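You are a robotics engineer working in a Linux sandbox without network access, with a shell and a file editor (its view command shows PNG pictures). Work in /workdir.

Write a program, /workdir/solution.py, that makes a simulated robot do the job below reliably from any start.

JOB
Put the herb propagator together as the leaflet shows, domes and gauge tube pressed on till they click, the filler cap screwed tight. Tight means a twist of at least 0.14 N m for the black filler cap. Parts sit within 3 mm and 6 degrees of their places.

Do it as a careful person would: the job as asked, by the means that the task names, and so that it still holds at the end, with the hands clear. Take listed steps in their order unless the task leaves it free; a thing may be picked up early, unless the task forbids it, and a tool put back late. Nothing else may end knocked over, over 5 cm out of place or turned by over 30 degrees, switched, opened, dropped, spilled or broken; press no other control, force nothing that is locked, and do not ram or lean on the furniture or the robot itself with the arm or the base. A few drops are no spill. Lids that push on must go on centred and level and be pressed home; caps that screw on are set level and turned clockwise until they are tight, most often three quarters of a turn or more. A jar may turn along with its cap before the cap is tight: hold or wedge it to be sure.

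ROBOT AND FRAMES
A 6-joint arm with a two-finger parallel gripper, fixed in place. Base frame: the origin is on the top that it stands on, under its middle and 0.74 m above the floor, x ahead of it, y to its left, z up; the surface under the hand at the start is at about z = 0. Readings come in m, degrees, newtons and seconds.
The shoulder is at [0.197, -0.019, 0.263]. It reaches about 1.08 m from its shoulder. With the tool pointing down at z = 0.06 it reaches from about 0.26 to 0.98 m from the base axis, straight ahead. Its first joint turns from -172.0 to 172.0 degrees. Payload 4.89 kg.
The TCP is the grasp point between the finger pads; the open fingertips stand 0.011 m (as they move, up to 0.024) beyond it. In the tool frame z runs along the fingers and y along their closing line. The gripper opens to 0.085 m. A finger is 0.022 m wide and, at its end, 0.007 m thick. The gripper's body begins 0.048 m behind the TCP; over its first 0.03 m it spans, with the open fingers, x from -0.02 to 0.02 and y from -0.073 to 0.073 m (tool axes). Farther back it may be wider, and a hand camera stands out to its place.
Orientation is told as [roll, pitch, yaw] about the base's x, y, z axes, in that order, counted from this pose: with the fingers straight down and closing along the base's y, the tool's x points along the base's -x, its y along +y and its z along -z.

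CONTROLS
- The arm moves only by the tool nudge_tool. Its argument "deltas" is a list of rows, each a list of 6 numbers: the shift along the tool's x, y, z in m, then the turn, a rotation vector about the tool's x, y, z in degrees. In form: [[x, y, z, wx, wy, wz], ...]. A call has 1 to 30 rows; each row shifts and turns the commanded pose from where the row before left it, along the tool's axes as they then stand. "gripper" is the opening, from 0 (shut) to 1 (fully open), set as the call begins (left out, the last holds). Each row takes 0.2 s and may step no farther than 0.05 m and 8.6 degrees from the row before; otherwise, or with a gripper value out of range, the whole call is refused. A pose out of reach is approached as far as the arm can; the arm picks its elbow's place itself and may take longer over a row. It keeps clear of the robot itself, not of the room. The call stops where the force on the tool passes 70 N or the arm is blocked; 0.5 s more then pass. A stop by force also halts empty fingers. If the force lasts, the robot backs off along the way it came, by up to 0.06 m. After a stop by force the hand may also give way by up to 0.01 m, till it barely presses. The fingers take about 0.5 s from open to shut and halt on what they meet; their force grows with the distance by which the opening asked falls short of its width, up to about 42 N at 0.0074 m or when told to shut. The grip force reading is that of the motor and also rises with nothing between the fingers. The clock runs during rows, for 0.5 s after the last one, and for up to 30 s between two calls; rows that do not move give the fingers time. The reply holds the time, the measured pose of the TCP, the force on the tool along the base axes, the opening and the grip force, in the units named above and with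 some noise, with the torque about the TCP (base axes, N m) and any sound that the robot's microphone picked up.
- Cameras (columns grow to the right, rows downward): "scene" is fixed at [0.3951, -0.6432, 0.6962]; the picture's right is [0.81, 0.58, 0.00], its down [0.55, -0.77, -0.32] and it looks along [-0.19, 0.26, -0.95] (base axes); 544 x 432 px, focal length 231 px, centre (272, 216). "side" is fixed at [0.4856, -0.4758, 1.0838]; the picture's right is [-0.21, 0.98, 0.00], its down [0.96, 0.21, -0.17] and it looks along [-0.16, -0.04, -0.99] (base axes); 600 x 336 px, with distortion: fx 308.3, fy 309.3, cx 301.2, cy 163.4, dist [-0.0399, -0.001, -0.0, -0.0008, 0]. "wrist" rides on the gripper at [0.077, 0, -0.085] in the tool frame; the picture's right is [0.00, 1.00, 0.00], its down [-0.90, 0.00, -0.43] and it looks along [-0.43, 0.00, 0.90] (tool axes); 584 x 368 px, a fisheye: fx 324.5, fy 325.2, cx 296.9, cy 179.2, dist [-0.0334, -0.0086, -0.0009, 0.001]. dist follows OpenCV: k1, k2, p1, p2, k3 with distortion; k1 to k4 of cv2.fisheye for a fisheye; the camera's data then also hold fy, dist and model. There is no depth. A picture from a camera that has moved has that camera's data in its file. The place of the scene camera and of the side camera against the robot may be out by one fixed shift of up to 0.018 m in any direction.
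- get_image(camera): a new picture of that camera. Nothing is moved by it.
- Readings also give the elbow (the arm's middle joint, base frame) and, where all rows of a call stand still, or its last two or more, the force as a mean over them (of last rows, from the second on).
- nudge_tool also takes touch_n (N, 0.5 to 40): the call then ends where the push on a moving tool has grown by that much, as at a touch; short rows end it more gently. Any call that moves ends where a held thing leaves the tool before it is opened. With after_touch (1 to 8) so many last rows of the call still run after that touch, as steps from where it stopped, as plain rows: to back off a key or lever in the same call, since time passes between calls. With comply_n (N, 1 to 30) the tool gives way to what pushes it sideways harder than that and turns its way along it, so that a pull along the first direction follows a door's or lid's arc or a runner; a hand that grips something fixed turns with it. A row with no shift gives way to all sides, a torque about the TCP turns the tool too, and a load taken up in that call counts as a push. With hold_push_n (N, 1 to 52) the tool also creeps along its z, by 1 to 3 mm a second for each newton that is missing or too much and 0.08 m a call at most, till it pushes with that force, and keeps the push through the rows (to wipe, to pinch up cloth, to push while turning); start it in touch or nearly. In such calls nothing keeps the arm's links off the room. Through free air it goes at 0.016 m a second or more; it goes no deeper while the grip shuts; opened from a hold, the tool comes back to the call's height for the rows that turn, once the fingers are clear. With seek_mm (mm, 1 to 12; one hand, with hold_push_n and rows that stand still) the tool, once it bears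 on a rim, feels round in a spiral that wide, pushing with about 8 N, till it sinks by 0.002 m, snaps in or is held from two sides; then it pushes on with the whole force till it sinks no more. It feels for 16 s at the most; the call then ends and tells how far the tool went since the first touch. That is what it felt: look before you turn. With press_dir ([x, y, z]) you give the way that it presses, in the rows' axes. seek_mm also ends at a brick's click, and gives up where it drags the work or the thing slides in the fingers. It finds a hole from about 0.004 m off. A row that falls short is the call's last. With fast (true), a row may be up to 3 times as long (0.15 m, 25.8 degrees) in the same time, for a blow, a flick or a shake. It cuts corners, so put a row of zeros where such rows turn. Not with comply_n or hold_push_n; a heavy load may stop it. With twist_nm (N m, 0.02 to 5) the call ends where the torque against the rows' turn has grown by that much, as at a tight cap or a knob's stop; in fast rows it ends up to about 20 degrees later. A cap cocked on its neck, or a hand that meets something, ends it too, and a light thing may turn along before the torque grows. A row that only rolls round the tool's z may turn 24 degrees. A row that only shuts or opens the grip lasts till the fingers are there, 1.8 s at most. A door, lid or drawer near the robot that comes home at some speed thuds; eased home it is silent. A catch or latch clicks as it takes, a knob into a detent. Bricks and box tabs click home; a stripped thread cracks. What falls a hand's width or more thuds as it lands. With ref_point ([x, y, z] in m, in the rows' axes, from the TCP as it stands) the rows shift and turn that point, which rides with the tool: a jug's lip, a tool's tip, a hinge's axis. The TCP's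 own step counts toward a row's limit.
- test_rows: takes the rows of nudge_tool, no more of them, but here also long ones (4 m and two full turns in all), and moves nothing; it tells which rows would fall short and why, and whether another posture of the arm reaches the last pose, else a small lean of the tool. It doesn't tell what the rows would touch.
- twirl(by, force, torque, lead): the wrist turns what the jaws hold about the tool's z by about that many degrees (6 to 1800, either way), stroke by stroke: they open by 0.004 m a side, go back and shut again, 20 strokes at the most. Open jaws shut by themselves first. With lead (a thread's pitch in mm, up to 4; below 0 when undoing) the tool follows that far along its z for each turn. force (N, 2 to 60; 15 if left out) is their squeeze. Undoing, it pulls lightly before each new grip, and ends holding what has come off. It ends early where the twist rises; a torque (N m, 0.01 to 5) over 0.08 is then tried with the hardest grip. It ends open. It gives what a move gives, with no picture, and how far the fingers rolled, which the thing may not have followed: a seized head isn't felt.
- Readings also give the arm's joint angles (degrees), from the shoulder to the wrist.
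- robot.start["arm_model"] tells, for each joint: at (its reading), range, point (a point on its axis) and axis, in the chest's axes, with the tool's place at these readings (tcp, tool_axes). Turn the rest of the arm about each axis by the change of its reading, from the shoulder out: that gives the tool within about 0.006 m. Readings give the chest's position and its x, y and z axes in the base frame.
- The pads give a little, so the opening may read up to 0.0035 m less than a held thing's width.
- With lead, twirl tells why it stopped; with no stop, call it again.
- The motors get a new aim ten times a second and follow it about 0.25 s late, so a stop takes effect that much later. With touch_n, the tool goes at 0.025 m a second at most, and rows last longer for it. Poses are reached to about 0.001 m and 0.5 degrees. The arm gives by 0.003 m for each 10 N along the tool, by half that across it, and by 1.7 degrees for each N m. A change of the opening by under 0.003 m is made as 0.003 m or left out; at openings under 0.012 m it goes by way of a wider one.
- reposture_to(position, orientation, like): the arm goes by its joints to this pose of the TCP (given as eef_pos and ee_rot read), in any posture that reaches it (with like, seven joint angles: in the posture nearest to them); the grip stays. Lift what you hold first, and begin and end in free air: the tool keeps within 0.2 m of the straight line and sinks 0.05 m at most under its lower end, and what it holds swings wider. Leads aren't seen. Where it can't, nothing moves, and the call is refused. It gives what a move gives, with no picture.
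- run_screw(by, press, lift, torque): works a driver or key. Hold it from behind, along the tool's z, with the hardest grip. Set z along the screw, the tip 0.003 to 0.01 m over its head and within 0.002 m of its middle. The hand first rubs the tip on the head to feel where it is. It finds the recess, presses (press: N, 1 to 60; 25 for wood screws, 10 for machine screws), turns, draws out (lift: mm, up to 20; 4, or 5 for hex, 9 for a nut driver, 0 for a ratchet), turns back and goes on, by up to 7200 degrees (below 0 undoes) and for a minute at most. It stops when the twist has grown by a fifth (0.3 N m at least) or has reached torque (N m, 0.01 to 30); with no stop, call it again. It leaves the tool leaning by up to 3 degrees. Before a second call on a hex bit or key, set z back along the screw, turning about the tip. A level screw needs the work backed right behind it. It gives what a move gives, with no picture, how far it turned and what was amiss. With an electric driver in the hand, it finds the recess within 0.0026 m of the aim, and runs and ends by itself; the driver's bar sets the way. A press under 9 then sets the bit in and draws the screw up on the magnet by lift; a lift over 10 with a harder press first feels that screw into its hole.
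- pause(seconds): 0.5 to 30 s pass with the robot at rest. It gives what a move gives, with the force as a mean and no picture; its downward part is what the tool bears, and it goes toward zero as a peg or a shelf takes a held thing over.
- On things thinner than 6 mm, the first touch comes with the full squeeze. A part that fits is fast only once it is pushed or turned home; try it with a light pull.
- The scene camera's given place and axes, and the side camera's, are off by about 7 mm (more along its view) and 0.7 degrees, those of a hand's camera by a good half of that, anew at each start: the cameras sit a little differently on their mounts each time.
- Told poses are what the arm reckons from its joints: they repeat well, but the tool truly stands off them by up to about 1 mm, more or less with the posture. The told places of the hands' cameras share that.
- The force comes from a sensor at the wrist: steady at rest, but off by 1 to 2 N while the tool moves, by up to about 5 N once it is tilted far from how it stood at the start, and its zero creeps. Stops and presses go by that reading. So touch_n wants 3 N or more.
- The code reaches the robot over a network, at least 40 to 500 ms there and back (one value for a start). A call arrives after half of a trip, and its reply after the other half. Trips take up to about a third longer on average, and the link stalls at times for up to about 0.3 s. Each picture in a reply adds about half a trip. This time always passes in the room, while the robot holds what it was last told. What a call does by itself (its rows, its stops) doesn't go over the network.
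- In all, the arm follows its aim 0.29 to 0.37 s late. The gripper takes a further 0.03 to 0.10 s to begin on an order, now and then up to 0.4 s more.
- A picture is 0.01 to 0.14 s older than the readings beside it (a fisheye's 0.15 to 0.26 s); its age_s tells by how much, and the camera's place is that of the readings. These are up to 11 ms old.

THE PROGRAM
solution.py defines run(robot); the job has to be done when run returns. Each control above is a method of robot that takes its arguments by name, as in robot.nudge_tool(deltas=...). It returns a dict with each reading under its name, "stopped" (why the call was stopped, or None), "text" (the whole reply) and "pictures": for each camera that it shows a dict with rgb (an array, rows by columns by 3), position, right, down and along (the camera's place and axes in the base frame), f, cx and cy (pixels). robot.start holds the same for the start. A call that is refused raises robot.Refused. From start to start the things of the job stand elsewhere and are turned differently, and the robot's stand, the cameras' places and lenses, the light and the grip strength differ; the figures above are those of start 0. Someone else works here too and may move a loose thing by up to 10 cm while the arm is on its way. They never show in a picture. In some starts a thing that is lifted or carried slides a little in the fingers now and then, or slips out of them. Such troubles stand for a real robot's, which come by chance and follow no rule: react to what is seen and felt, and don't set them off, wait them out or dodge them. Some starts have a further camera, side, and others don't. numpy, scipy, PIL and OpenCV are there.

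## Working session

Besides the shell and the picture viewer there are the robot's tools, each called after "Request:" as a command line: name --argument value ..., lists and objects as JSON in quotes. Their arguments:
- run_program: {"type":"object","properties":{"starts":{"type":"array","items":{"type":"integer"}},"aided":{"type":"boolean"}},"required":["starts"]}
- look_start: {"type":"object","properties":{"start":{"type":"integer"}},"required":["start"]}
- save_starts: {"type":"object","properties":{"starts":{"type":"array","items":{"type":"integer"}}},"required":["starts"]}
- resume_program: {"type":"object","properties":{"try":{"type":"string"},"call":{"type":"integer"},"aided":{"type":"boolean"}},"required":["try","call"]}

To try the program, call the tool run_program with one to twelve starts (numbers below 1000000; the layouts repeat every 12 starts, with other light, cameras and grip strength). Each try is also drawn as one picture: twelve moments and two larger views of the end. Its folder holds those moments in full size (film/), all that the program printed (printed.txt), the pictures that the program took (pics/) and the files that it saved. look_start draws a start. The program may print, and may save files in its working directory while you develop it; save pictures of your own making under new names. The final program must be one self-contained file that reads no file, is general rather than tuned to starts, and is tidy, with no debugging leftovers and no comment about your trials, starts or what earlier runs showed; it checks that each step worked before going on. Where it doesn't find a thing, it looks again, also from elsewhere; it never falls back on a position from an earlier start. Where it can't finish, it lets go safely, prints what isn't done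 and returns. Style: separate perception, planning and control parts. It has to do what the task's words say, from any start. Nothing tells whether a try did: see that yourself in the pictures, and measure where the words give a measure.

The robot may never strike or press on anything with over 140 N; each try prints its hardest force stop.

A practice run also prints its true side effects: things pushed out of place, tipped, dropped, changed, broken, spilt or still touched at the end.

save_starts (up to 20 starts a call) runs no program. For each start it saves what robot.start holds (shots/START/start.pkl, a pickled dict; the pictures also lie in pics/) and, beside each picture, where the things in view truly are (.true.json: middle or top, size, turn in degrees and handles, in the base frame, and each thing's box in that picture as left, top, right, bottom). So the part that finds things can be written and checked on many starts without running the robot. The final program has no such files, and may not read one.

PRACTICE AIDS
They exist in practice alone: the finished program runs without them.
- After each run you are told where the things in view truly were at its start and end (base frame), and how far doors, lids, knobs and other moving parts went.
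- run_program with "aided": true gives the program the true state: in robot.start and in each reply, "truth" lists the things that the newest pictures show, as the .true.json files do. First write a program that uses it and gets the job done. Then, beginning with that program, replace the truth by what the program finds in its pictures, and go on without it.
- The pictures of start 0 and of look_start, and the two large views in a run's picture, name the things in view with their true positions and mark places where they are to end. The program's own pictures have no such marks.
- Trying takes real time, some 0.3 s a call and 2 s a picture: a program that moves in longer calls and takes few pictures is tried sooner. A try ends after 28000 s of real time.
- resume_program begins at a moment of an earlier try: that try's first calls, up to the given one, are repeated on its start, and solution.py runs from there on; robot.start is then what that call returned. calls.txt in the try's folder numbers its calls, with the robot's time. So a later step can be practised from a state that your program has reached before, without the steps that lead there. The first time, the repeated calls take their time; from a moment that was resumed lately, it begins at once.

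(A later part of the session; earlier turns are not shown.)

```bash
cd /workdir && cat src/3_*.py
```

```text
# ======================================================================================================
# Perception
# ======================================================================================================

# Each material spans a line, from pale to deep, in the plane of log(R / G) and log(G / B).
HUES = {WOOD: ((0.135, 0.18), (0.27, 0.48)), PALE: ((-0.07, -0.08), (0.05, 0.07)),
        GREEN: ((-0.12, 0.09), (-0.65, 0.4)), BLUE: ((-0.22, -0.17), (-0.6, -0.35)),
        YELLOW: ((0.1, 0.31), (0.3, 1.6)), ORANGE: ((0.36, 0.28), (0.7, 1.3)), RED: ((0.5, 0.12), (1.4, 0.7))}
WOOD_HUE = np.float32([0.18, 0.25])
PLAN_PIXEL, PLAN_REACH = 0.002, 0.8
MOUNT_SPREAD = (0.004, 0.004, 0.005, 0.4, 0.4, 0.3)
LEAST_SUPPORT = 0.37                # the share of its outline that must meet an edge for a thing to count as seen


def classify_colours(rgb):
    """Names the material at each pixel, with the wooden top as the reference for cast and brightness."""
    log = np.log(cv2.GaussianBlur(rgb.astype(np.float32), (0, 0), 0.7) + 8)
    hue, light = log[..., :2] - log[..., 1:], log.mean(2)
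    woody = (hue[..., 0] > 0.08) & (hue[..., 0] < 0.32) & (hue[..., 1] > np.maximum(0.13, 0.9 * hue[..., 0]))
    woody &= light > 4.55
    wood, level = (np.median(hue[woody], 0), np.median(light[woody])) if woody.mean() > 0.02 else (WOOD_HUE, 5.0)
    white = (wood - WOOD_HUE) / 2
    for radius in (0.09, 0.05):
        near = (np.linalg.norm(hue - white, axis=2) < radius) & (light > level - 0.2)
        white = (hue[near].sum(0) + 200 * white) / (near.sum() + 200)
    hue = np.float32((hue - white) * np.clip(np.linalg.norm(WOOD_HUE) / np.linalg.norm(wood - white), 0.85, 1.2))
    gaps = []
    for pale, deep in np.float32(list(HUES.values())):
        share = np.clip((hue - pale) @ (deep - pale) / ((deep - pale) ** 2).sum(), 0, 1)
        gaps.append(((hue - pale - share[..., None] * (deep - pale)) ** 2).sum(2))
    labels = np.uint8(list(HUES))[np.argmin(gaps, 0)]
    # Sheen bleaches the wood, so grey is told from it by the warmth of the wood nearby.
    warmth = hue @ unit(WOOD_HUE)
    plain = (labels == WOOD) | (labels == PALE)
    bare = np.float32(plain & (warmth > 0.1))
    nearby = (cv2.blur(warmth * bare, (61, 61)) + 0.003) / (cv2.blur(bare, (61, 61)) + 0.01)
    labels[plain] = np.where(warmth > np.minimum(0.55 * nearby, 0.155), WOOD, PALE)[plain]
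    labels[(labels == PALE) & (light < level - 0.3)] = DARK
    labels[plain & (light < level - 0.9)] = DARK
    return labels


class View:
    """A picture and the camera that took it. The camera's axes are right, down and along."""

    def __init__(self, picture, mount=np.eye(4), opening=None):
        self.picture, self.mount, self.opening = picture, mount, opening
        self.height, self.width = picture["rgb"].shape[:2]
        self.told = shift(*picture["position"])
        axes = np.array([picture[name] for name in ("right", "down", "along")]).T
        self.told[:3, :3] = Rotation.from_matrix(axes).as_matrix()

    def remount(self, mount):
        self.mount = mount
        for derived in ("plan", "blind"):
            self.__dict__.pop(derived, None)

    @property
    def camera(self):
        return self.told @ self.mount

    @property
    def eye(self):
        return self.camera[:3, 3]

    def project(self, points):
        """The pixels of points; those behind the camera land far outside the picture."""
        x, y, z = np.moveaxis(carry(inverse(self.camera), points), -1, 0)
        lens, off_axis = self.picture.get("dist"), np.maximum(np.hypot(x, y), 1e-9)
        if self.picture.get("model") == "fisheye":
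            angle = np.arctan2(off_axis, z)
            radius = angle * np.polyval([*lens[3::-1], 1], angle ** 2)
        else:
            radius = off_axis / np.maximum(z, 1e-6)
            if lens is not None:
                radius = radius * np.polyval([lens[4], lens[1], lens[0], 1], np.minimum(radius, 2) ** 2)
        scale = np.where(z > 0.1 * off_axis, radius, 10) / off_axis
        focal = self.picture["f"], self.picture.get("fy", self.picture["f"])
        return np.stack([x * scale, y * scale], -1) * focal + (self.picture["cx"], self.picture["cy"])

    @cached_property
    def blind(self):
        """The pixels that show the fingers or the picture's border."""
        mask = np.ones((self.height, self.width), np.uint8)
        mask[3:-3, 3:-3] = 0
        if self.opening is not None:
            balls = hand_balls(round(self.opening, 3))
            centres = carry(self.told @ inverse(CAMERA_IN_TOOL), balls[:, :3])
            sizes = 1.3 * balls[:, 3] * self.picture["f"] / np.linalg.norm(centres - self.eye, axis=1) + 3
            for (column, row), size in zip(self.project(centres), sizes):
                cv2.circle(mask, (int(column), int(row)), int(size), 1, -1)
        return mask

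    def cover(self, thing):
        """Leaves out what a thing hides in this picture, so that it does not matter where it goes later."""
        outline = self.project(carry(thing.pose, thing.shape.surface)).clip(-2000, 2000)
        cv2.fillConvexPoly(self.blind, cv2.convexHull(outline.round().astype(np.int32)), 1)

    def shows(self, points):
        column, row = np.moveaxis(self.project(points).round().astype(int), -1, 0)
        return self.blind[row.clip(0, self.height - 1), column.clip(0, self.width - 1)] == 0

    @cached_property
    def tones(self):
        lab = cv2.cvtColor(self.picture["rgb"].astype(np.float32) / 255, cv2.COLOR_RGB2Lab)
        return cv2.GaussianBlur(lab, (0, 0), 0.7) * np.float32([1, 2, 2])

    @cached_property
    def plan(self):
        return Plan(self)


class Plan:
    """A picture's materials, cast onto the table top as seen from the camera."""

    def __init__(self, view):
        self.eye = view.eye.copy()
        reach = min(PLAN_REACH, 2.6 * self.eye[2])
        self.origin = self.eye[:2] - reach
        ticks = np.arange(0, 2 * reach, PLAN_PIXEL)
        x, y = np.meshgrid(self.origin[0] + ticks, self.origin[1] + ticks)
        pixels = view.project(np.stack([x, y, 0 * x], -1)).astype(np.float32)
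        labels = np.where(view.blind, HIDDEN, classify_colours(view.picture["rgb"])).astype(np.uint8)
        self.labels = cv2.remap(labels, pixels, None, cv2.INTER_NEAREST, borderValue=HIDDEN)

    def cast(self, points):
        """The plan's pixels behind points."""
        drop = self.eye[2] / np.maximum(self.eye[2] - points[..., 2:], 0.12 * self.eye[2])
        return (self.eye[:2] + (points[..., :2] - self.eye[:2]) * drop - self.origin) / PLAN_PIXEL

    def at(self, labels, points):
        """The materials that are seen at a table of points."""
        return cv2.remap(labels, np.float32(self.cast(points)), None, cv2.INTER_NEAREST, borderValue=HIDDEN)

    def place(self, pixel, height):
        """The point at this height that is seen against a pixel of the plan."""
        ground = self.origin + np.asarray(pixel) * PLAN_PIXEL
        return ground + (self.eye[:2] - ground) * height / self.eye[2]

    def patches(self, things):
        """The outline and the colours of each piece of these things."""
        for thing in things:
            for solid, colours in thing.shape.paint or [(solid, ()) for solid in thing.shape.solids]:
                yield cv2.convexHull(self.cast(carry(thing.pose, solid.corners)).round().astype(np.int32)), colours

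    def without(self, known, beneath):
        """The materials, hidden where known things cover them and where those beneath show their own colours."""
        labels, own = self.labels.copy(), np.zeros_like(self.labels)
        for hull, colours in self.patches(beneath):
            cv2.fillConvexPoly(own, hull, sum(1 << colour for colour in colours))
        labels[(own >> labels) & 1 > 0] = HIDDEN
        for hull, _ in self.patches(known):
            cv2.fillConvexPoly(labels, hull, HIDDEN)
            cv2.polylines(labels, [hull], True, HIDDEN, 3)
        return labels


def sights_of(views, known, beneath=()):
    """Each view's plan, and those of its materials that nothing else accounts for."""
    return [(view.plan, view.plan.without(known, beneath)) for view in views]


def window(labels, low, size):
    """A part of a plan, hidden where it runs over the border."""
    move = np.float32([[1, 0, -low[0]], [0, 1, -low[1]]])
    return cv2.warpAffine(labels, move, tuple(map(int, size)), flags=cv2.INTER_NEAREST, borderValue=HIDDEN)


def match_colours(plan, labels, shape, pose, reach):
    """Slides the shape's coloured silhouette over the plan. Returns the best agreement (0 to 1) and pose."""
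    stride = 1 + int(shape.radius / 0.07)
    pieces = [(carry(pose, solid.corners), colours) for solid, colours in shape.seen_at(pose).paint]
    height, key_colours = pieces[0][0][:, 2].mean(), pieces[0][1]
    pieces.sort(key=lambda piece: piece[0][:, 2].mean() - 0.01 * np.linalg.norm(piece[0].mean(0) - plan.eye))
    hulls = [plan.cast(corners) / stride for corners, _ in pieces]
    low = np.floor(np.min([hull.min(0) for hull in hulls], 0)) - 5
    size = (np.max([hull.max(0) for hull in hulls], 0) - low + 6).astype(int)
    groups = list({colours for _, colours in pieces})
    drawing = np.zeros(size[::-1], np.uint8)
    for hull, (_, colours) in zip(hulls, pieces):
        points = cv2.convexHull(((hull - low) * 8).round().astype(np.int32))
        cv2.fillConvexPoly(drawing, points, 1 + groups.index(colours), shift=3)
    body = np.uint8(drawing > 0)
    surround = cv2.dilate(body, np.ones((9, 9))) - cv2.dilate(body, np.ones((3, 3)))
    slack = int(reach / PLAN_PIXEL / stride) + 1
    seen = window(labels, (low - slack) * stride, (size + 2 * slack) * stride)[::stride, ::stride]
    visible = np.float32(seen != HIDDEN)

    def share(values, mask, doubt):
        """The mean of the values under the mask; hidden pixels count a little, at the doubtful value."""
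        mask = np.float32(mask)
        known = cv2.matchTemplate(visible, mask, cv2.TM_CCORR)
        unknown = 0.35 * (mask.sum() - known)
        return (cv2.matchTemplate(np.float32(values), mask, cv2.TM_CCORR) + doubt * unknown) / (known + unknown)

    masks = [(colours, drawing == 1 + index) for index, colours in enumerate(groups) if colours]
    masks = [(colours, mask) for colours, mask in masks if mask.sum() > 3]
    inside = np.average([share(np.isin(seen, colours), mask, 0.0) for colours, mask in masks], 0,
                        [mask.sum() ** 0.25 for _, mask in masks])
    apart = np.where(seen == WOOD, 1.0, 0.5) * ~np.isin(seen, (*key_colours, HIDDEN))
    scores = inside * share(apart, surround, 0.6)
    row, column = np.unravel_index(scores.argmax(), scores.shape)
    offset = (np.array([column, row]) - slack) * stride * PLAN_PIXEL * (1 - height / plan.eye[2])
    return float(scores[row, column]), shift(*offset) @ pose


def best_of(matches):
    """Of pairs (score, pose), the one with the highest score."""
    return max(matches, key=lambda match: match[0], default=(0.0, None))


def match_turned(plan, labels, shape, attitude, place, reach, floor=0.0):
    """The best match of a shape that lies near a place, over all its headings."""
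    if shape.spin == 0 and lean(attitude) < 1:
        _, pose = match_colours(plan, labels, shape, shape.resting(attitude, *place, floor), reach)
        return match_colours(plan, labels, shape, pose, 0.3 * shape.radius)
    step = 10 if shape.radius > 0.07 else 15
    best = best_of(match_colours(plan, labels, shape, shape.resting(turn(z=angle) @ attitude, *place, floor), reach)
                   for angle in range(0, 360 // max(shape.spin, 1), step))
    for angle in (step / 2, step / 4, step / 8):
        centre = shift(*carry(best[1], shape.middle))
        turned = [centre @ turn(z=sign * angle) @ inverse(centre) @ best[1] for sign in (-1, 0, 1)]
        best = best_of(match_colours(plan, labels, shape, pose, 0.15 * shape.radius) for pose in turned)
    return best


def colour_spots(plan, labels, shape, pose, count):
    """Places where the key colour of a shape that lies like this stands out in a patch of about its size."""
    solid, colours = shape.seen_at(pose).paint[0]
    spread = np.sqrt(np.prod(np.ptp(solid.corners, axis=0)[:2])) / PLAN_PIXEL / 2 / 2.5
    mask = cv2.resize(np.float32(labels == colours[0]), None, fx=0.5, fy=0.5, interpolation=cv2.INTER_AREA)
    strength = cv2.GaussianBlur(mask, (0, 0), spread) - cv2.GaussianBlur(mask, (0, 0), 2.2 * spread)
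    peaks = np.argwhere((strength == cv2.dilate(strength, np.ones((int(3 * spread) | 1,) * 2))) & (strength > 0.05))
    peaks = peaks[np.argsort(-strength[tuple(peaks.T)])]
    height = carry(pose, solid.corners)[:, 2].mean()
    return [plan.place(2 * peak[::-1] + 0.5, height) for peak in peaks[:count]]


def colour_agreement(sights, shape, pose):
    """How well the plans bear out a shape at a pose (0 to 1), the near and clear ones counting most."""
    points, scores, weights = carry(pose, shape.surface), [0.0], [1e-3]
    for plan, labels in sights:
        shown = np.mean(plan.at(labels, points[None]) != HIDDEN)
        if shown > 0.2:
            scores.append(match_colours(plan, labels, shape, pose, 0.006 + 0.03 * shape.radius)[0])
            weights.append(shown ** 2 / np.sum((plan.eye - points.mean(0)) ** 2))
    return np.average(scores, weights=weights)


def detect(sights, shape, attitude, near=None, reach=np.inf, floor=0.0):
    """Matches (agreement, pose) of a shape that lies in an attitude, the best first and one for each place."""
    matches = []
    for plan, labels in sights:
        spots = colour_spots(plan, labels, shape, shape.resting(attitude, 0, 0, floor), 20)
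        spots = [spot for spot in spots if near is None or np.linalg.norm(spot - near[:2]) < reach + shape.radius]
        for spot in spots[:3 if shape.radius > 0.12 else 8]:
            score, pose = match_turned(plan, labels, shape, attitude, spot, 0.75 * shape.radius, floor)
            if score > 0.15:
                matches.append((colour_agreement(sights, shape, pose), pose))
    found = []
    for agreement, pose in sorted(matches, key=lambda match: -match[0]):
        middle = carry(pose, shape.middle)
        if all(np.linalg.norm(middle - carry(other, shape.middle)) > shape.radius for _, other in found):
            found.append((agreement, pose))
    return found


def triangulate(sights, shape, pose, reach):
    """Shifts a pose to where the lines of sight onto its best matches meet; returns (agreement, pose)."""
    middle, normal, pull = carry(pose, shape.middle), 0.002 * np.eye(3), np.zeros(3)
    for plan, labels in sights:
        score, matched = match_colours(plan, labels, shape, pose, reach)
        sight = unit(carry(matched, shape.middle) - plan.eye)
        across = score ** 2 * (np.eye(3) - np.outer(sight, sight))
        normal, pull = normal + across, pull + across @ (plan.eye - middle)
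    pose = shift(*np.linalg.solve(normal, pull)) @ pose
    pose = shift(z=max(0.0, -carry(pose, shape.corners)[:, 2].min())) @ pose
< truncated lines 280-345 >
...np.r_[np.arange(1.5, 20, 1.5), np.arange(20, 100, 4), np.arange(100, 400, 12)] * MM
    lengths = np.linalg.norm(eye - points, axis=1)
    rays = points[:, None] + np.minimum(steps, lengths[:, None])[..., None] * unit(eye - points)[:, None]
    free = np.ones(len(points), bool)
    for thing in things:
        free[free] = thing.distance(rays[free], 0.0).min(1, initial=1.0) > -0.4 * MM
    return free


class Trace:
    """How strongly a picture shows an edge at each offset across points of a thing's predicted outline."""
    STEP = 0.5

    def __init__(self, view, thing, others, reach):
        eye = carry(inverse(thing.pose), view.eye)
        lines = [line for solid in thing.shape.seen_at(thing.pose).edges for line in solid.outline(eye)]
        edge_count = sum(len(points) for points, _ in lines)
        for radius, height in thing.shape.bands:
            points, outward = thing.shape.solids[0].circle(radius * MM, height * MM, 40)
            facing = (unit(eye - points) * outward).sum(1) > 0.25
            lines.append((points[facing], np.cross((0, 0, 1), outward[facing])))
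        points = carry(thing.pose, np.concatenate([points for points, _ in lines]))
        ways = np.concatenate([ways for _, ways in lines]) @ thing.pose[:3, :3].T
        wanted = view.shows(points) & (abs((unit(view.eye - points) * ways).sum(1)) < 0.94)
        wanted[wanted] = in_sight(points[wanted], view.eye, [thing] + [other for other in others if other is not thing])
        self.points, self.is_band = points[wanted], (np.arange(len(points)) >= edge_count)[wanted]
        pixels = view.project(self.points)
        along = unit(view.project(self.points + 1e-4 * ways[wanted]) - pixels)
        across = along[:, ::-1] * (-1, 1)
        self.gradient = np.stack([((view.project(self.points + step) - pixels) * across).sum(1) / 1e-5
                                  for step in 1e-5 * np.eye(3)], 1)
        self.offsets = np.arange(-reach, reach + self.STEP, self.STEP)
        self.strength = np.zeros((len(pixels), len(self.offsets)))
        if len(pixels):
            self.measure(view, pixels, along, across)

    def measure(self, view, pixels, along, across):
        offsets = np.r_[self.offsets[0] - self.STEP * np.arange(4, 0, -1), self.offsets,
                        self.offsets[-1] + self.STEP * np.arange(1, 5)]
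        grid = pixels[:, None] + offsets[:, None] * across[:, None]
        tones = np.mean([cv2.remap(view.tones, np.float32(grid + step * along[:, None]), None, cv2.INTER_CUBIC,
                                   borderMode=cv2.BORDER_REPLICATE) for step in (-2, -1, 0, 1, 2)], 0)
        steps = np.linalg.norm(tones[:, 6:-2] - tones[:, 2:-6], axis=2)
        dips = np.maximum(np.minimum(tones[:, 8:, 0], tones[:, :-8, 0]) - tones[:, 4:-4, 0], 0)
        self.strength = np.where(self.is_band[:, None], 2 * dips, steps)

    def jacobian(self, frame):
        """How many pixels each point moves across its edge as the thing shifts and turns in this frame."""
        torque = np.cross(self.points - frame[:3, 3], self.gradient) * np.radians(1)
        return np.hstack([self.gradient @ frame[:3, :3], torque @ frame[:3, :3]])


def solve_edges(traces, jacobian, spread, used):
    """The step that lays the outlines onto the pictures' edges, and which of their points then meet one.

    spread is how far each unknown may be off, and used how far it has been moved already.
    """
    offsets, strength = traces[0].offsets, np.concatenate([trace.strength for trace in traces])
    votes = strength ** 2 / (strength ** 2 + 8.0 ** 2)
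    rows, random = np.arange(len(strength)), np.random.default_rng(0)
    scaled, step = jacobian * spread, np.zeros(len(spread))
    used = used / np.maximum(spread, 1e-12)
    width = min(1.0, 0.6 * offsets[-1] / max(np.sqrt((scaled ** 2).sum(1).mean()), 1e-9))
    for narrowing in (1.0, 0.5, 0.25):
        trials = step + width * narrowing * np.vstack([0 * step, random.normal(size=(600, len(step)))])
        columns = ((trials @ scaled.T - offsets[0]) / Trace.STEP).round().astype(int)
        gains = votes[rows, columns.clip(0, len(offsets) - 1)] * ((columns >= 0) & (columns < len(offsets)))
        step = trials[(gains.sum(1) - 0.004 * len(rows) * ((trials + used) ** 2).sum(1)).argmax()]
    before, peak, after = strength[:, :-2], strength[:, 1:-1], strength[:, 2:]
    is_peak = (peak >= before) & (peak > after) & (peak > 3.0)
    places = offsets[1:-1] + Trace.STEP * 0.5 * (before - after) / np.minimum(before - 2 * peak + after, -1e-6)
    for scale in (1.5, 1.0, 0.7, 0.5, 0.5):
        misses = places - (scaled @ step)[:, None]
        trust = is_peak * votes[:, 1:-1] / (1 + (misses / scale) ** 2) ** 2
        chosen = trust.argmax(1)
        miss, weight = misses[rows, chosen] * is_peak[rows, chosen], trust[rows, chosen]
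        normal = scaled.T @ (scaled * weight[:, None]) + np.eye(len(step))
        step = step + np.linalg.solve(normal, scaled.T @ (weight * miss) - step - used)
    tolerance = np.concatenate([np.maximum(1.1, 0.35 * MM * np.linalg.norm(trace.gradient, axis=1)) for trace in traces])
    return step * spread, is_peak[rows, chosen] & (abs(miss) < tolerance)


def support_of(thing, traces, agrees):
    """The share of the outlines in sight that met an edge; less for a long thing whose ends are not there."""
    support = agrees.sum() / (len(agrees) + 4)
    lengthwise = (unit(np.concatenate([trace.gradient for trace in traces])) @ thing.pose[:3, 0]) ** 2
    ends = (lengthwise @ agrees + support) / (lengthwise.sum() + 1)
    return min(support, 1.5 * ends) if thing.shape.spin else support


@dataclass
class Group:
    """Things that move as one, and how far they may be off along and about the axes of a frame."""
    things: list
    frame: np.ndarray
    spread: tuple


def fit_edges(views, groups, others, reaches, mount_spread=(0,) * 6):
    """Moves the groups, and if asked the camera on its mount, onto the edges that the views show.

    Each round searches a reach in pixels. Returns how well the edges support the outcome.
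    """
    spread = np.concatenate([group.spread for group in groups] + [mount_spread]).astype(float)
    used = np.zeros(len(spread))
    for reach in reaches:
        traces, blocks = [], []
        for view, (index, group) in product(views, enumerate(groups)):
            for thing in group.things:
                trace = Trace(view, thing, others, reach)
                block = np.zeros((len(trace.points), len(spread)))
                block[:, 6 * index:6 * index + 6] = trace.jacobian(group.frame)
                block[:, -6:] = -trace.jacobian(view.camera)
                traces.append(trace)
                blocks.append(block)
        if sum(map(len, blocks)) < 8:
            return 0.0
        step, agrees = solve_edges(traces, np.vstack(blocks), spread, used)
        used += step
        for index, group in enumerate(groups):
            move = group.frame @ displacement(step[6 * index:6 * index + 6]) @ inverse(group.frame)
            group.frame = move @ group.frame
            for thing in group.things:
                thing.pose = move @ thing.pose
        for view in views:
            if any(mount_spread):
                view.remount(view.mount @ displacement(step[-6:]))
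    return support_of(groups[0].things[0], traces, agrees)


def on_level(shifted, turned):
    """The spread of a thing that can only slide and turn on what it stands on."""
    return shifted, shifted, 0, 0, 0, turned


def any_way(shape):
    """The spread of a thing that may be off a little in every way."""
    return (0.004,) * 3 + (min(8, 0.4 / shape.radius),) * 3


@dataclass
class Guess:
    """How things may have moved since they were last seen."""
    spread: tuple                   # along and about level axes
    reaches: tuple                  # in pixels, round by round
    handicap: float = 0.0           # by how much it must fit better than a smaller move


STANDING = [Guess(on_level(0.0006, 0.3), (4, 3)), Guess(on_level(0.0025, 1.5), (16, 6, 3), 0.15)]
IN_PLAY = [Guess(on_level(0.0006, 0.15), (4, 3)), Guess(on_level(0.0018, 0.5), (14, 6, 3), 0.08)]
SNUG = [Guess(on_level(0.0004, 0.1), (3, 3))]
ASKEW = STANDING + [Guess((0.003, 0.003, 0.003, 4, 4, 2), (20, 8, 3), 0.2)]
HELD = [Guess((0.0001, 0.0004, 0.0006, 0.25, 0.1, 0.3), (6, 3)),
        Guess((0.0001, 0.0004, 0.004, 0.25, 0.1, 0.3), (24, 6, 3), 0.08),
        Guess((0.002, 0.0005, 0.003, 0.5, 3, 0.7), (14, 6, 3), 0.24),
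        Guess((0.009, 0.001, 0.009, 1.5, 9, 2), (40, 14, 6, 3), 0.33)]


class Scene:
    """Where everything stands, as far as the pictures have shown."""

    def __init__(self):
        self.mount = np.eye(4)                      # how the hand camera sits off its told place
        self.things = list(STAND)
        self.assembly = {}                          # the trough and all in it, each with what it sits on
        self.plans = set()                          # what has been seen of the top

    def others(self, *things):
        return [other for other in self.things if other.pose is not None and other not in things]

    def neighbours(self, part, within):
        """The loose parts that come within a distance of a part, the nearest first."""
        points = carry(part.pose, part.shape.surface)
        gaps = {other: other.distance(points, within).min() for other in self.others(part, *self.assembly)}
        return [other for other in sorted(gaps, key=gaps.get) if gaps[other] < within and other.shape in PARTS]

    def with_riders(self, thing):
        """A thing and all that sits on it."""
        return [thing, *chain(*(self.with_riders(part) for part, base in self.assembly.items() if base is thing))]

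    def fit(self, views, things, spread, frame, reaches):
        """Lays things that move as one onto their edges; returns the share of the outline that met one."""
        return fit_edges(views, [Group(things, frame, spread)], self.others(), reaches)

    def settle(self, views, things, guesses, frame=None):
        """Follows things that move as one by the guess that best explains the views; returns its rating."""
        before, best, poses = [thing.pose for thing in things], -1.0, None
        frame = shift(*things[0].middle) if frame is None else frame
        for guess in guesses:
            if best < 0.95 - guess.handicap:
                rating = self.fit(views, things, guess.spread, frame, guess.reaches) - guess.handicap
                if rating > best:
                    best, poses = rating, [thing.pose for thing in things]
                set_poses(things, before)
        set_poses(things, poses if best > LEAST_SUPPORT else before)
        return best

    def follow_assembly(self, views, base):
        """Follows the assembly as a whole, then the deck within its play, and last the base of the next part."""
        whole = list(self.assembly)
        support = self.settle(views, whole, STANDING)
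        decked = [part for deck in whole if deck.shape is DECK for part in self.with_riders(deck)]
        if decked and support > LEAST_SUPPORT:
            self.settle(views, [thing for thing in whole if thing not in decked], IN_PLAY)
            self.settle(views, decked, IN_PLAY)
            if base in decked[1:]:
                self.settle(views, self.with_riders(base), SNUG)
        return support

    def calibrate(self, far, near, trough):
        """Finds how the camera sits on the hand, and which way the trough points, from views all round it."""
        results = []
        for pose in (trough.pose, trough.pose @ turn(z=180)):
            trough.pose = pose
            far[0].remount(self.mount)
            for views in (far, far + near, far + near):
                for view in views:
                    view.remount(far[0].mount)
                support = fit_edges(views, [Group([trough], trough.pose, on_level(0.006, 1))], self.others(),
                                    (16, 8, 3), MOUNT_SPREAD)
            results.append((support, trough.pose, far[0].mount))
        support, trough.pose, self.mount = max(results, key=lambda result: result[0])
        for view in far + near:
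            view.remount(self.mount)
        return support

    def search(self, views, part, attitudes, reach=np.inf):
        """The best match (score, pose) of a part on the top, by its colours and then by its edges."""
        others, floor = self.others(part), 0.0
        if part in self.assembly:
            others, floor = self.others(*self.assembly), part.pose[2, 3]
        sights = sights_of(views, others)
        self.plans.update(view.plan for view in views)
        near, poses = (part.middle, [part.pose]) if reach < np.inf else (None, [])
        for attitude in attitudes:
            matches = detect(sights, part.shape, attitude, near, reach, floor)
            poses += [pose for agreement, pose in matches[:3] if agreement > max(0.2, 0.6 * matches[0][0])]
        spread = on_level(0.005, min(8, 0.3 / part.shape.radius))
        return best_of(matches_by_edges(views, sights, part.shape, poses, spread, others))

    def search_askew(self, views, part, reach):
        """The best match (score, pose) of a part that may lean on other things or lie on them."""
        others = self.others(part)
        beneath = [other for other in others if other.shape is TROUGH or other.shape in PARTS]
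        sights = sights_of(views, [other for other in others if other not in beneath], beneath)
        poses = [pose for _, pose in detect_askew(sights, part.shape, part.middle, reach)[:4]]
        best, pivot = (0.0, None), shift(*part.shape.paint[-1][0].corners.mean(0))
        tips = [(angle, 0) for angle in (0, 15, -15, 30, -30)] if part.shape.spin else product((0, 25, -25), repeat=2)
        tips = [pivot @ turn(*tip) @ inverse(pivot) for tip in tips]
        for _ in range(2):
            matches = matches_by_edges(views, sights, part.shape, poses, any_way(part.shape), others)
            best = best_of([best] + [(score, pose) for score, pose in matches
                                     if least_distance(carry(pose, part.shape.surface), others) > -0.005])
            poses = [best[1] @ tip for tip in tips] if best[0] else []
        return best


def matches_by_edges(views, sights, shape, poses, spread, others):
    """Lays a shape onto its edges from each of these poses, also end for end; yields (score, pose)."""
    for pose in poses:
        centre = shift(*carry(pose, shape.middle))
        for end_for_end in (0, 180) if shape.spin == 1 or lean(pose) > 45 else (0,):
            trial = Thing("", shape, centre @ turn(z=end_for_end) @ inverse(centre) @ pose)
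            support = fit_edges(views, [Group([trial], centre, spread)], others, (14, 6, 3))
            yield np.sqrt(support * colour_agreement(sights, shape, trial.pose)), trial.pose


def set_poses(things, poses):
    for thing, pose in zip(things, poses):
        thing.pose = pose
```

```bash
cd /workdir && sed -n 278,350p src/3_perception.py; cat src/5_control.py
```

```text
    pose = shift(*np.linalg.solve(normal, pull)) @ pose
    pose = shift(z=max(0.0, -carry(pose, shape.corners)[:, 2].min())) @ pose
    return colour_agreement(sights, shape, pose), pose


def match_askew(sights, shape, pose):
    """The best match (agreement, pose) that is reached from a pose by turning and shifting it every way."""
    best, middle = triangulate(sights, shape, pose, 0.04), shift(*shape.middle)
    for angle in (30, 15, 15, 7, 4):
        for axis, sign in product(np.eye(3)[:3 if shape.spin else 2], (1, -1)):
            turned = best[1] @ middle @ turn(*sign * angle * axis) @ inverse(middle)
            best = best_of([best, triangulate(sights, shape, turned, 0.015)])
    return best


def detect_askew(sights, shape, near, reach):
    """Matches (agreement, pose) of a shape that may lie at any height and slant, the best first."""
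    starts = []
    for attitude, floor in product([turn(y=slant) for slant in (0, 25, 50)] + shape.rests, (0.01, 0.05)):
        starts += detect(sights, shape, attitude, near, reach, floor)[:2]
    starts.sort(key=lambda match: -match[0])
    return sorted((match_askew(sights, shape, pose) for _, pose in starts[:6]), key=lambda match: -match[0])


def detect_leaflet(sights):
    """The best match (agreement, pose) of the easel, whose foot is a straight pale edge on the wood."""
    poses = [np.eye(4)]
    for plan, labels in sights:
        border = np.uint8(labels == PALE) & cv2.dilate(np.uint8(labels == WOOD), np.ones((5, 5)))
        lines = cv2.HoughLinesP(border, 1, np.radians(0.5), 50, minLineLength=50, maxLineGap=10)
        for ends in () if lines is None else plan.origin + PLAN_PIXEL * lines.reshape(-1, 2, 2):
            for side in (90, -90):
                foot = shift(*ends.mean(0)) @ turn(z=heading(ends[1] - ends[0]) + side)
                poses += [foot @ shift(y=along) for along in np.arange(-0.17, 0.17, 0.008)]
    poses, scores = np.array(poses), 1.0
    for marks, colours in leaflet_marks():
        points = np.einsum("pij,mj->pmi", poses[:, :3, :3], marks) + poses[:, None, :3, 3]
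        seen = np.hstack([plan.at(labels, points) for plan, labels in sights])
        scores = scores * (np.isin(seen, colours).sum(1) + 0.1 * len(marks)) / ((seen != HIDDEN).sum(1) + 0.4 * len(marks))
    return scores.max() ** 0.5, poses[scores.argmax()]


def bareness_under(plans, points):
    """Under what share of the points the plans show the bare wooden top."""
    seen = np.array([plan.at(plan.labels, points[None] * (1, 1, 0))[0] for plan in plans])
    return (seen == WOOD).any(0).mean()


def bareness(plans, spot, radius):
    """How much of the square round a spot is bare."""
    ticks = np.linspace(-0.8, 0.8, 7) * radius
    return bareness_under(plans, np.array(list(product(spot[0] + ticks, spot[1] + ticks, [0]))))


def cap_pose_by_mouth(view, pose):
    """The cap's pose, turned over if need be: its open face is dark within the rim. None if no face shows."""
    facing = unit(carry(inverse(pose), view.eye) - CAP.middle)[2]
    if abs(facing) < 0.3:
        return None
    circles = [carry(pose, CAP.solids[0].circle(radius * MM, 0.016 * (facing > 0), 24)[0]) for radius in (12.5, 16)]
    tones = cv2.remap(view.tones, np.float32(view.project(circles)), None, cv2.INTER_LINEAR)
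    within, rim = np.median(tones[..., 0], 1)
    return pose @ CAP_OVER if (within < 0.55 * rim) == (facing > 0) else pose


def in_sight(points, eye, things):
    """Which points no thing hides from the eye."""
    steps = np.r_[np.arange(1.5, 20, 1.5), np.arange(20, 100, 4), np.arange(100, 400, 12)] * MM
    lengths = np.linalg.norm(eye - points, axis=1)
    rays = points[:, None] + np.minimum(steps, lengths[:, None])[..., None] * unit(eye - points)[:, None]
    free = np.ones(len(points), bool)
    for thing in things:
        free[free] = thing.distance(rays[free], 0.0).min(1, initial=1.0) > -0.4 * MM


# ======================================================================================================
# Control
# ======================================================================================================

TOUCH, LIGHT_TOUCH = 5, 3           # newtons


class Arm:
    """Moves the hand and keeps the latest readings. The aim is the pose that the arm was last told."""

    def __init__(self, robot):
        self.robot, self.clicks = robot, 0
        self.note(robot.start)
        self.aim = self.pose

    def note(self, reply):
        roll, pitch, yaw = reply["ee_rot"]
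        self.pose = shift(*reply["eef_pos"]) @ turn(z=yaw) @ turn(y=pitch) @ turn(x=roll) @ TOOL_DOWN
        self.width, self.squeeze, self.reply = reply["width"], reply["finger_force"], reply
        self.clicks += any(sound in str(reply.get("heard")) for sound in ("snap", "click"))

    def picture(self):
        return self.robot.get_image(camera="wrist")["pictures"]["wrist"]

    def rows_through(self, poses):
        return [difference(start, end).tolist() for start, end in zip([self.aim] + poses, poses)]

    def allows(self, poses):
        """Whether the arm's own check finds a way through these poses in reach and clear of the robot."""
        rows = self.rows_through(poses[::-1 - len(poses) // 30][::-1])
        return "fall short" not in self.robot.test_rows(deltas=rows)["text"]

    def send(self, poses, **options):
        """Runs through poses that lie a row apart. Returns why it ended early, or None."""
        for first in range(0, len(poses), 30):
            batch = poses[first:first + 30]
            self.note(self.robot.nudge_tool(deltas=self.rows_through(batch), **options))
            distance, angle = separation(self.pose, batch[-1])
            self.aim = (batch[-1] if angle < 1 else self.pose).copy()
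            if self.reply["stopped"] or distance > 0.0025:
                self.aim[:3, 3] = self.pose[:3, 3]
            if self.reply["stopped"] or distance > 0.015 or angle > 4:
                return self.reply["stopped"] or "it fell short"
        return None

    def follow(self, legs, **options):
        """Goes through free air, with a short rest at the end of each leg."""
        end = legs[-1][-1]
        failure = self.send([pose for leg in legs for pose in leg + leg[-1:]] + [end], **options)
        if not failure and not np.allclose(self.aim, end):
            failure = self.send(straight_line(self.aim, end) + [end] * 2)
        if failure:
            raise Trouble(f"the arm stopped on its way ({failure})")

    def move(self, pose, **options):
        self.follow([straight_line(self.aim, pose)], **options)

    def withdraw(self, pose):
        """Goes toward a pose as far as the arm can."""
        self.send(straight_line(self.aim, pose, 0.02) + [pose] * 2, touch_n=3 * TOUCH)

    def adjust(self, pose):
        """Brings the measured pose to a nearby one, in spite of the friction in the joints."""
        for _ in range(4):
            distance, angle = separation(self.pose, pose)
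            if distance > 0.0003 or angle > 0.3:
                self.move(pose @ inverse(self.pose) @ self.aim)

    def feel(self, pose, stride=0.01, force=TOUCH):
        """Goes slowly toward a pose, a stride in each row; returns whether something was in the way."""
        return bool(self.send(straight_line(self.aim, pose, stride) + [pose] * 2, touch_n=force))

    def set_fingers(self, opening):
        """Opens or shuts the fingers; a stop by force halts them, so they are then told again."""
        for _ in range(3):
            if not self.send([self.aim] * 3, gripper=min(opening / FULL_OPENING, 1.0)):
                break

    def shut(self, width):
        """Shuts the fingers on something of this width, gently, by way of a halt just short of it."""
        self.set_fingers(width + 0.004)
        self.set_fingers(0.0)

    def holds(self, width):
        return self.squeeze > 5 and abs(self.width - width) < min(0.0045, width / 2)

    def press(self, force, **options):
        """Pushes straight down with a force, whichever way the hand leans."""
        self.send([self.aim] * 12, hold_push_n=force, press_dir=(-self.aim[2, :3]).tolist(), **options)
        self.aim = self.pose

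    def twirl(self, angle, torque):
        """Turns what lies between the fingers; returns how far they rolled, and whether the torque was met."""
        self.note(self.robot.twirl(by=angle, force=30, torque=torque, lead=np.copysign(3, angle)))
        self.aim = self.pose
        return self.reply.get("fingers rolled", 0.0), "twist" in (self.reply["stopped"] or "")
```

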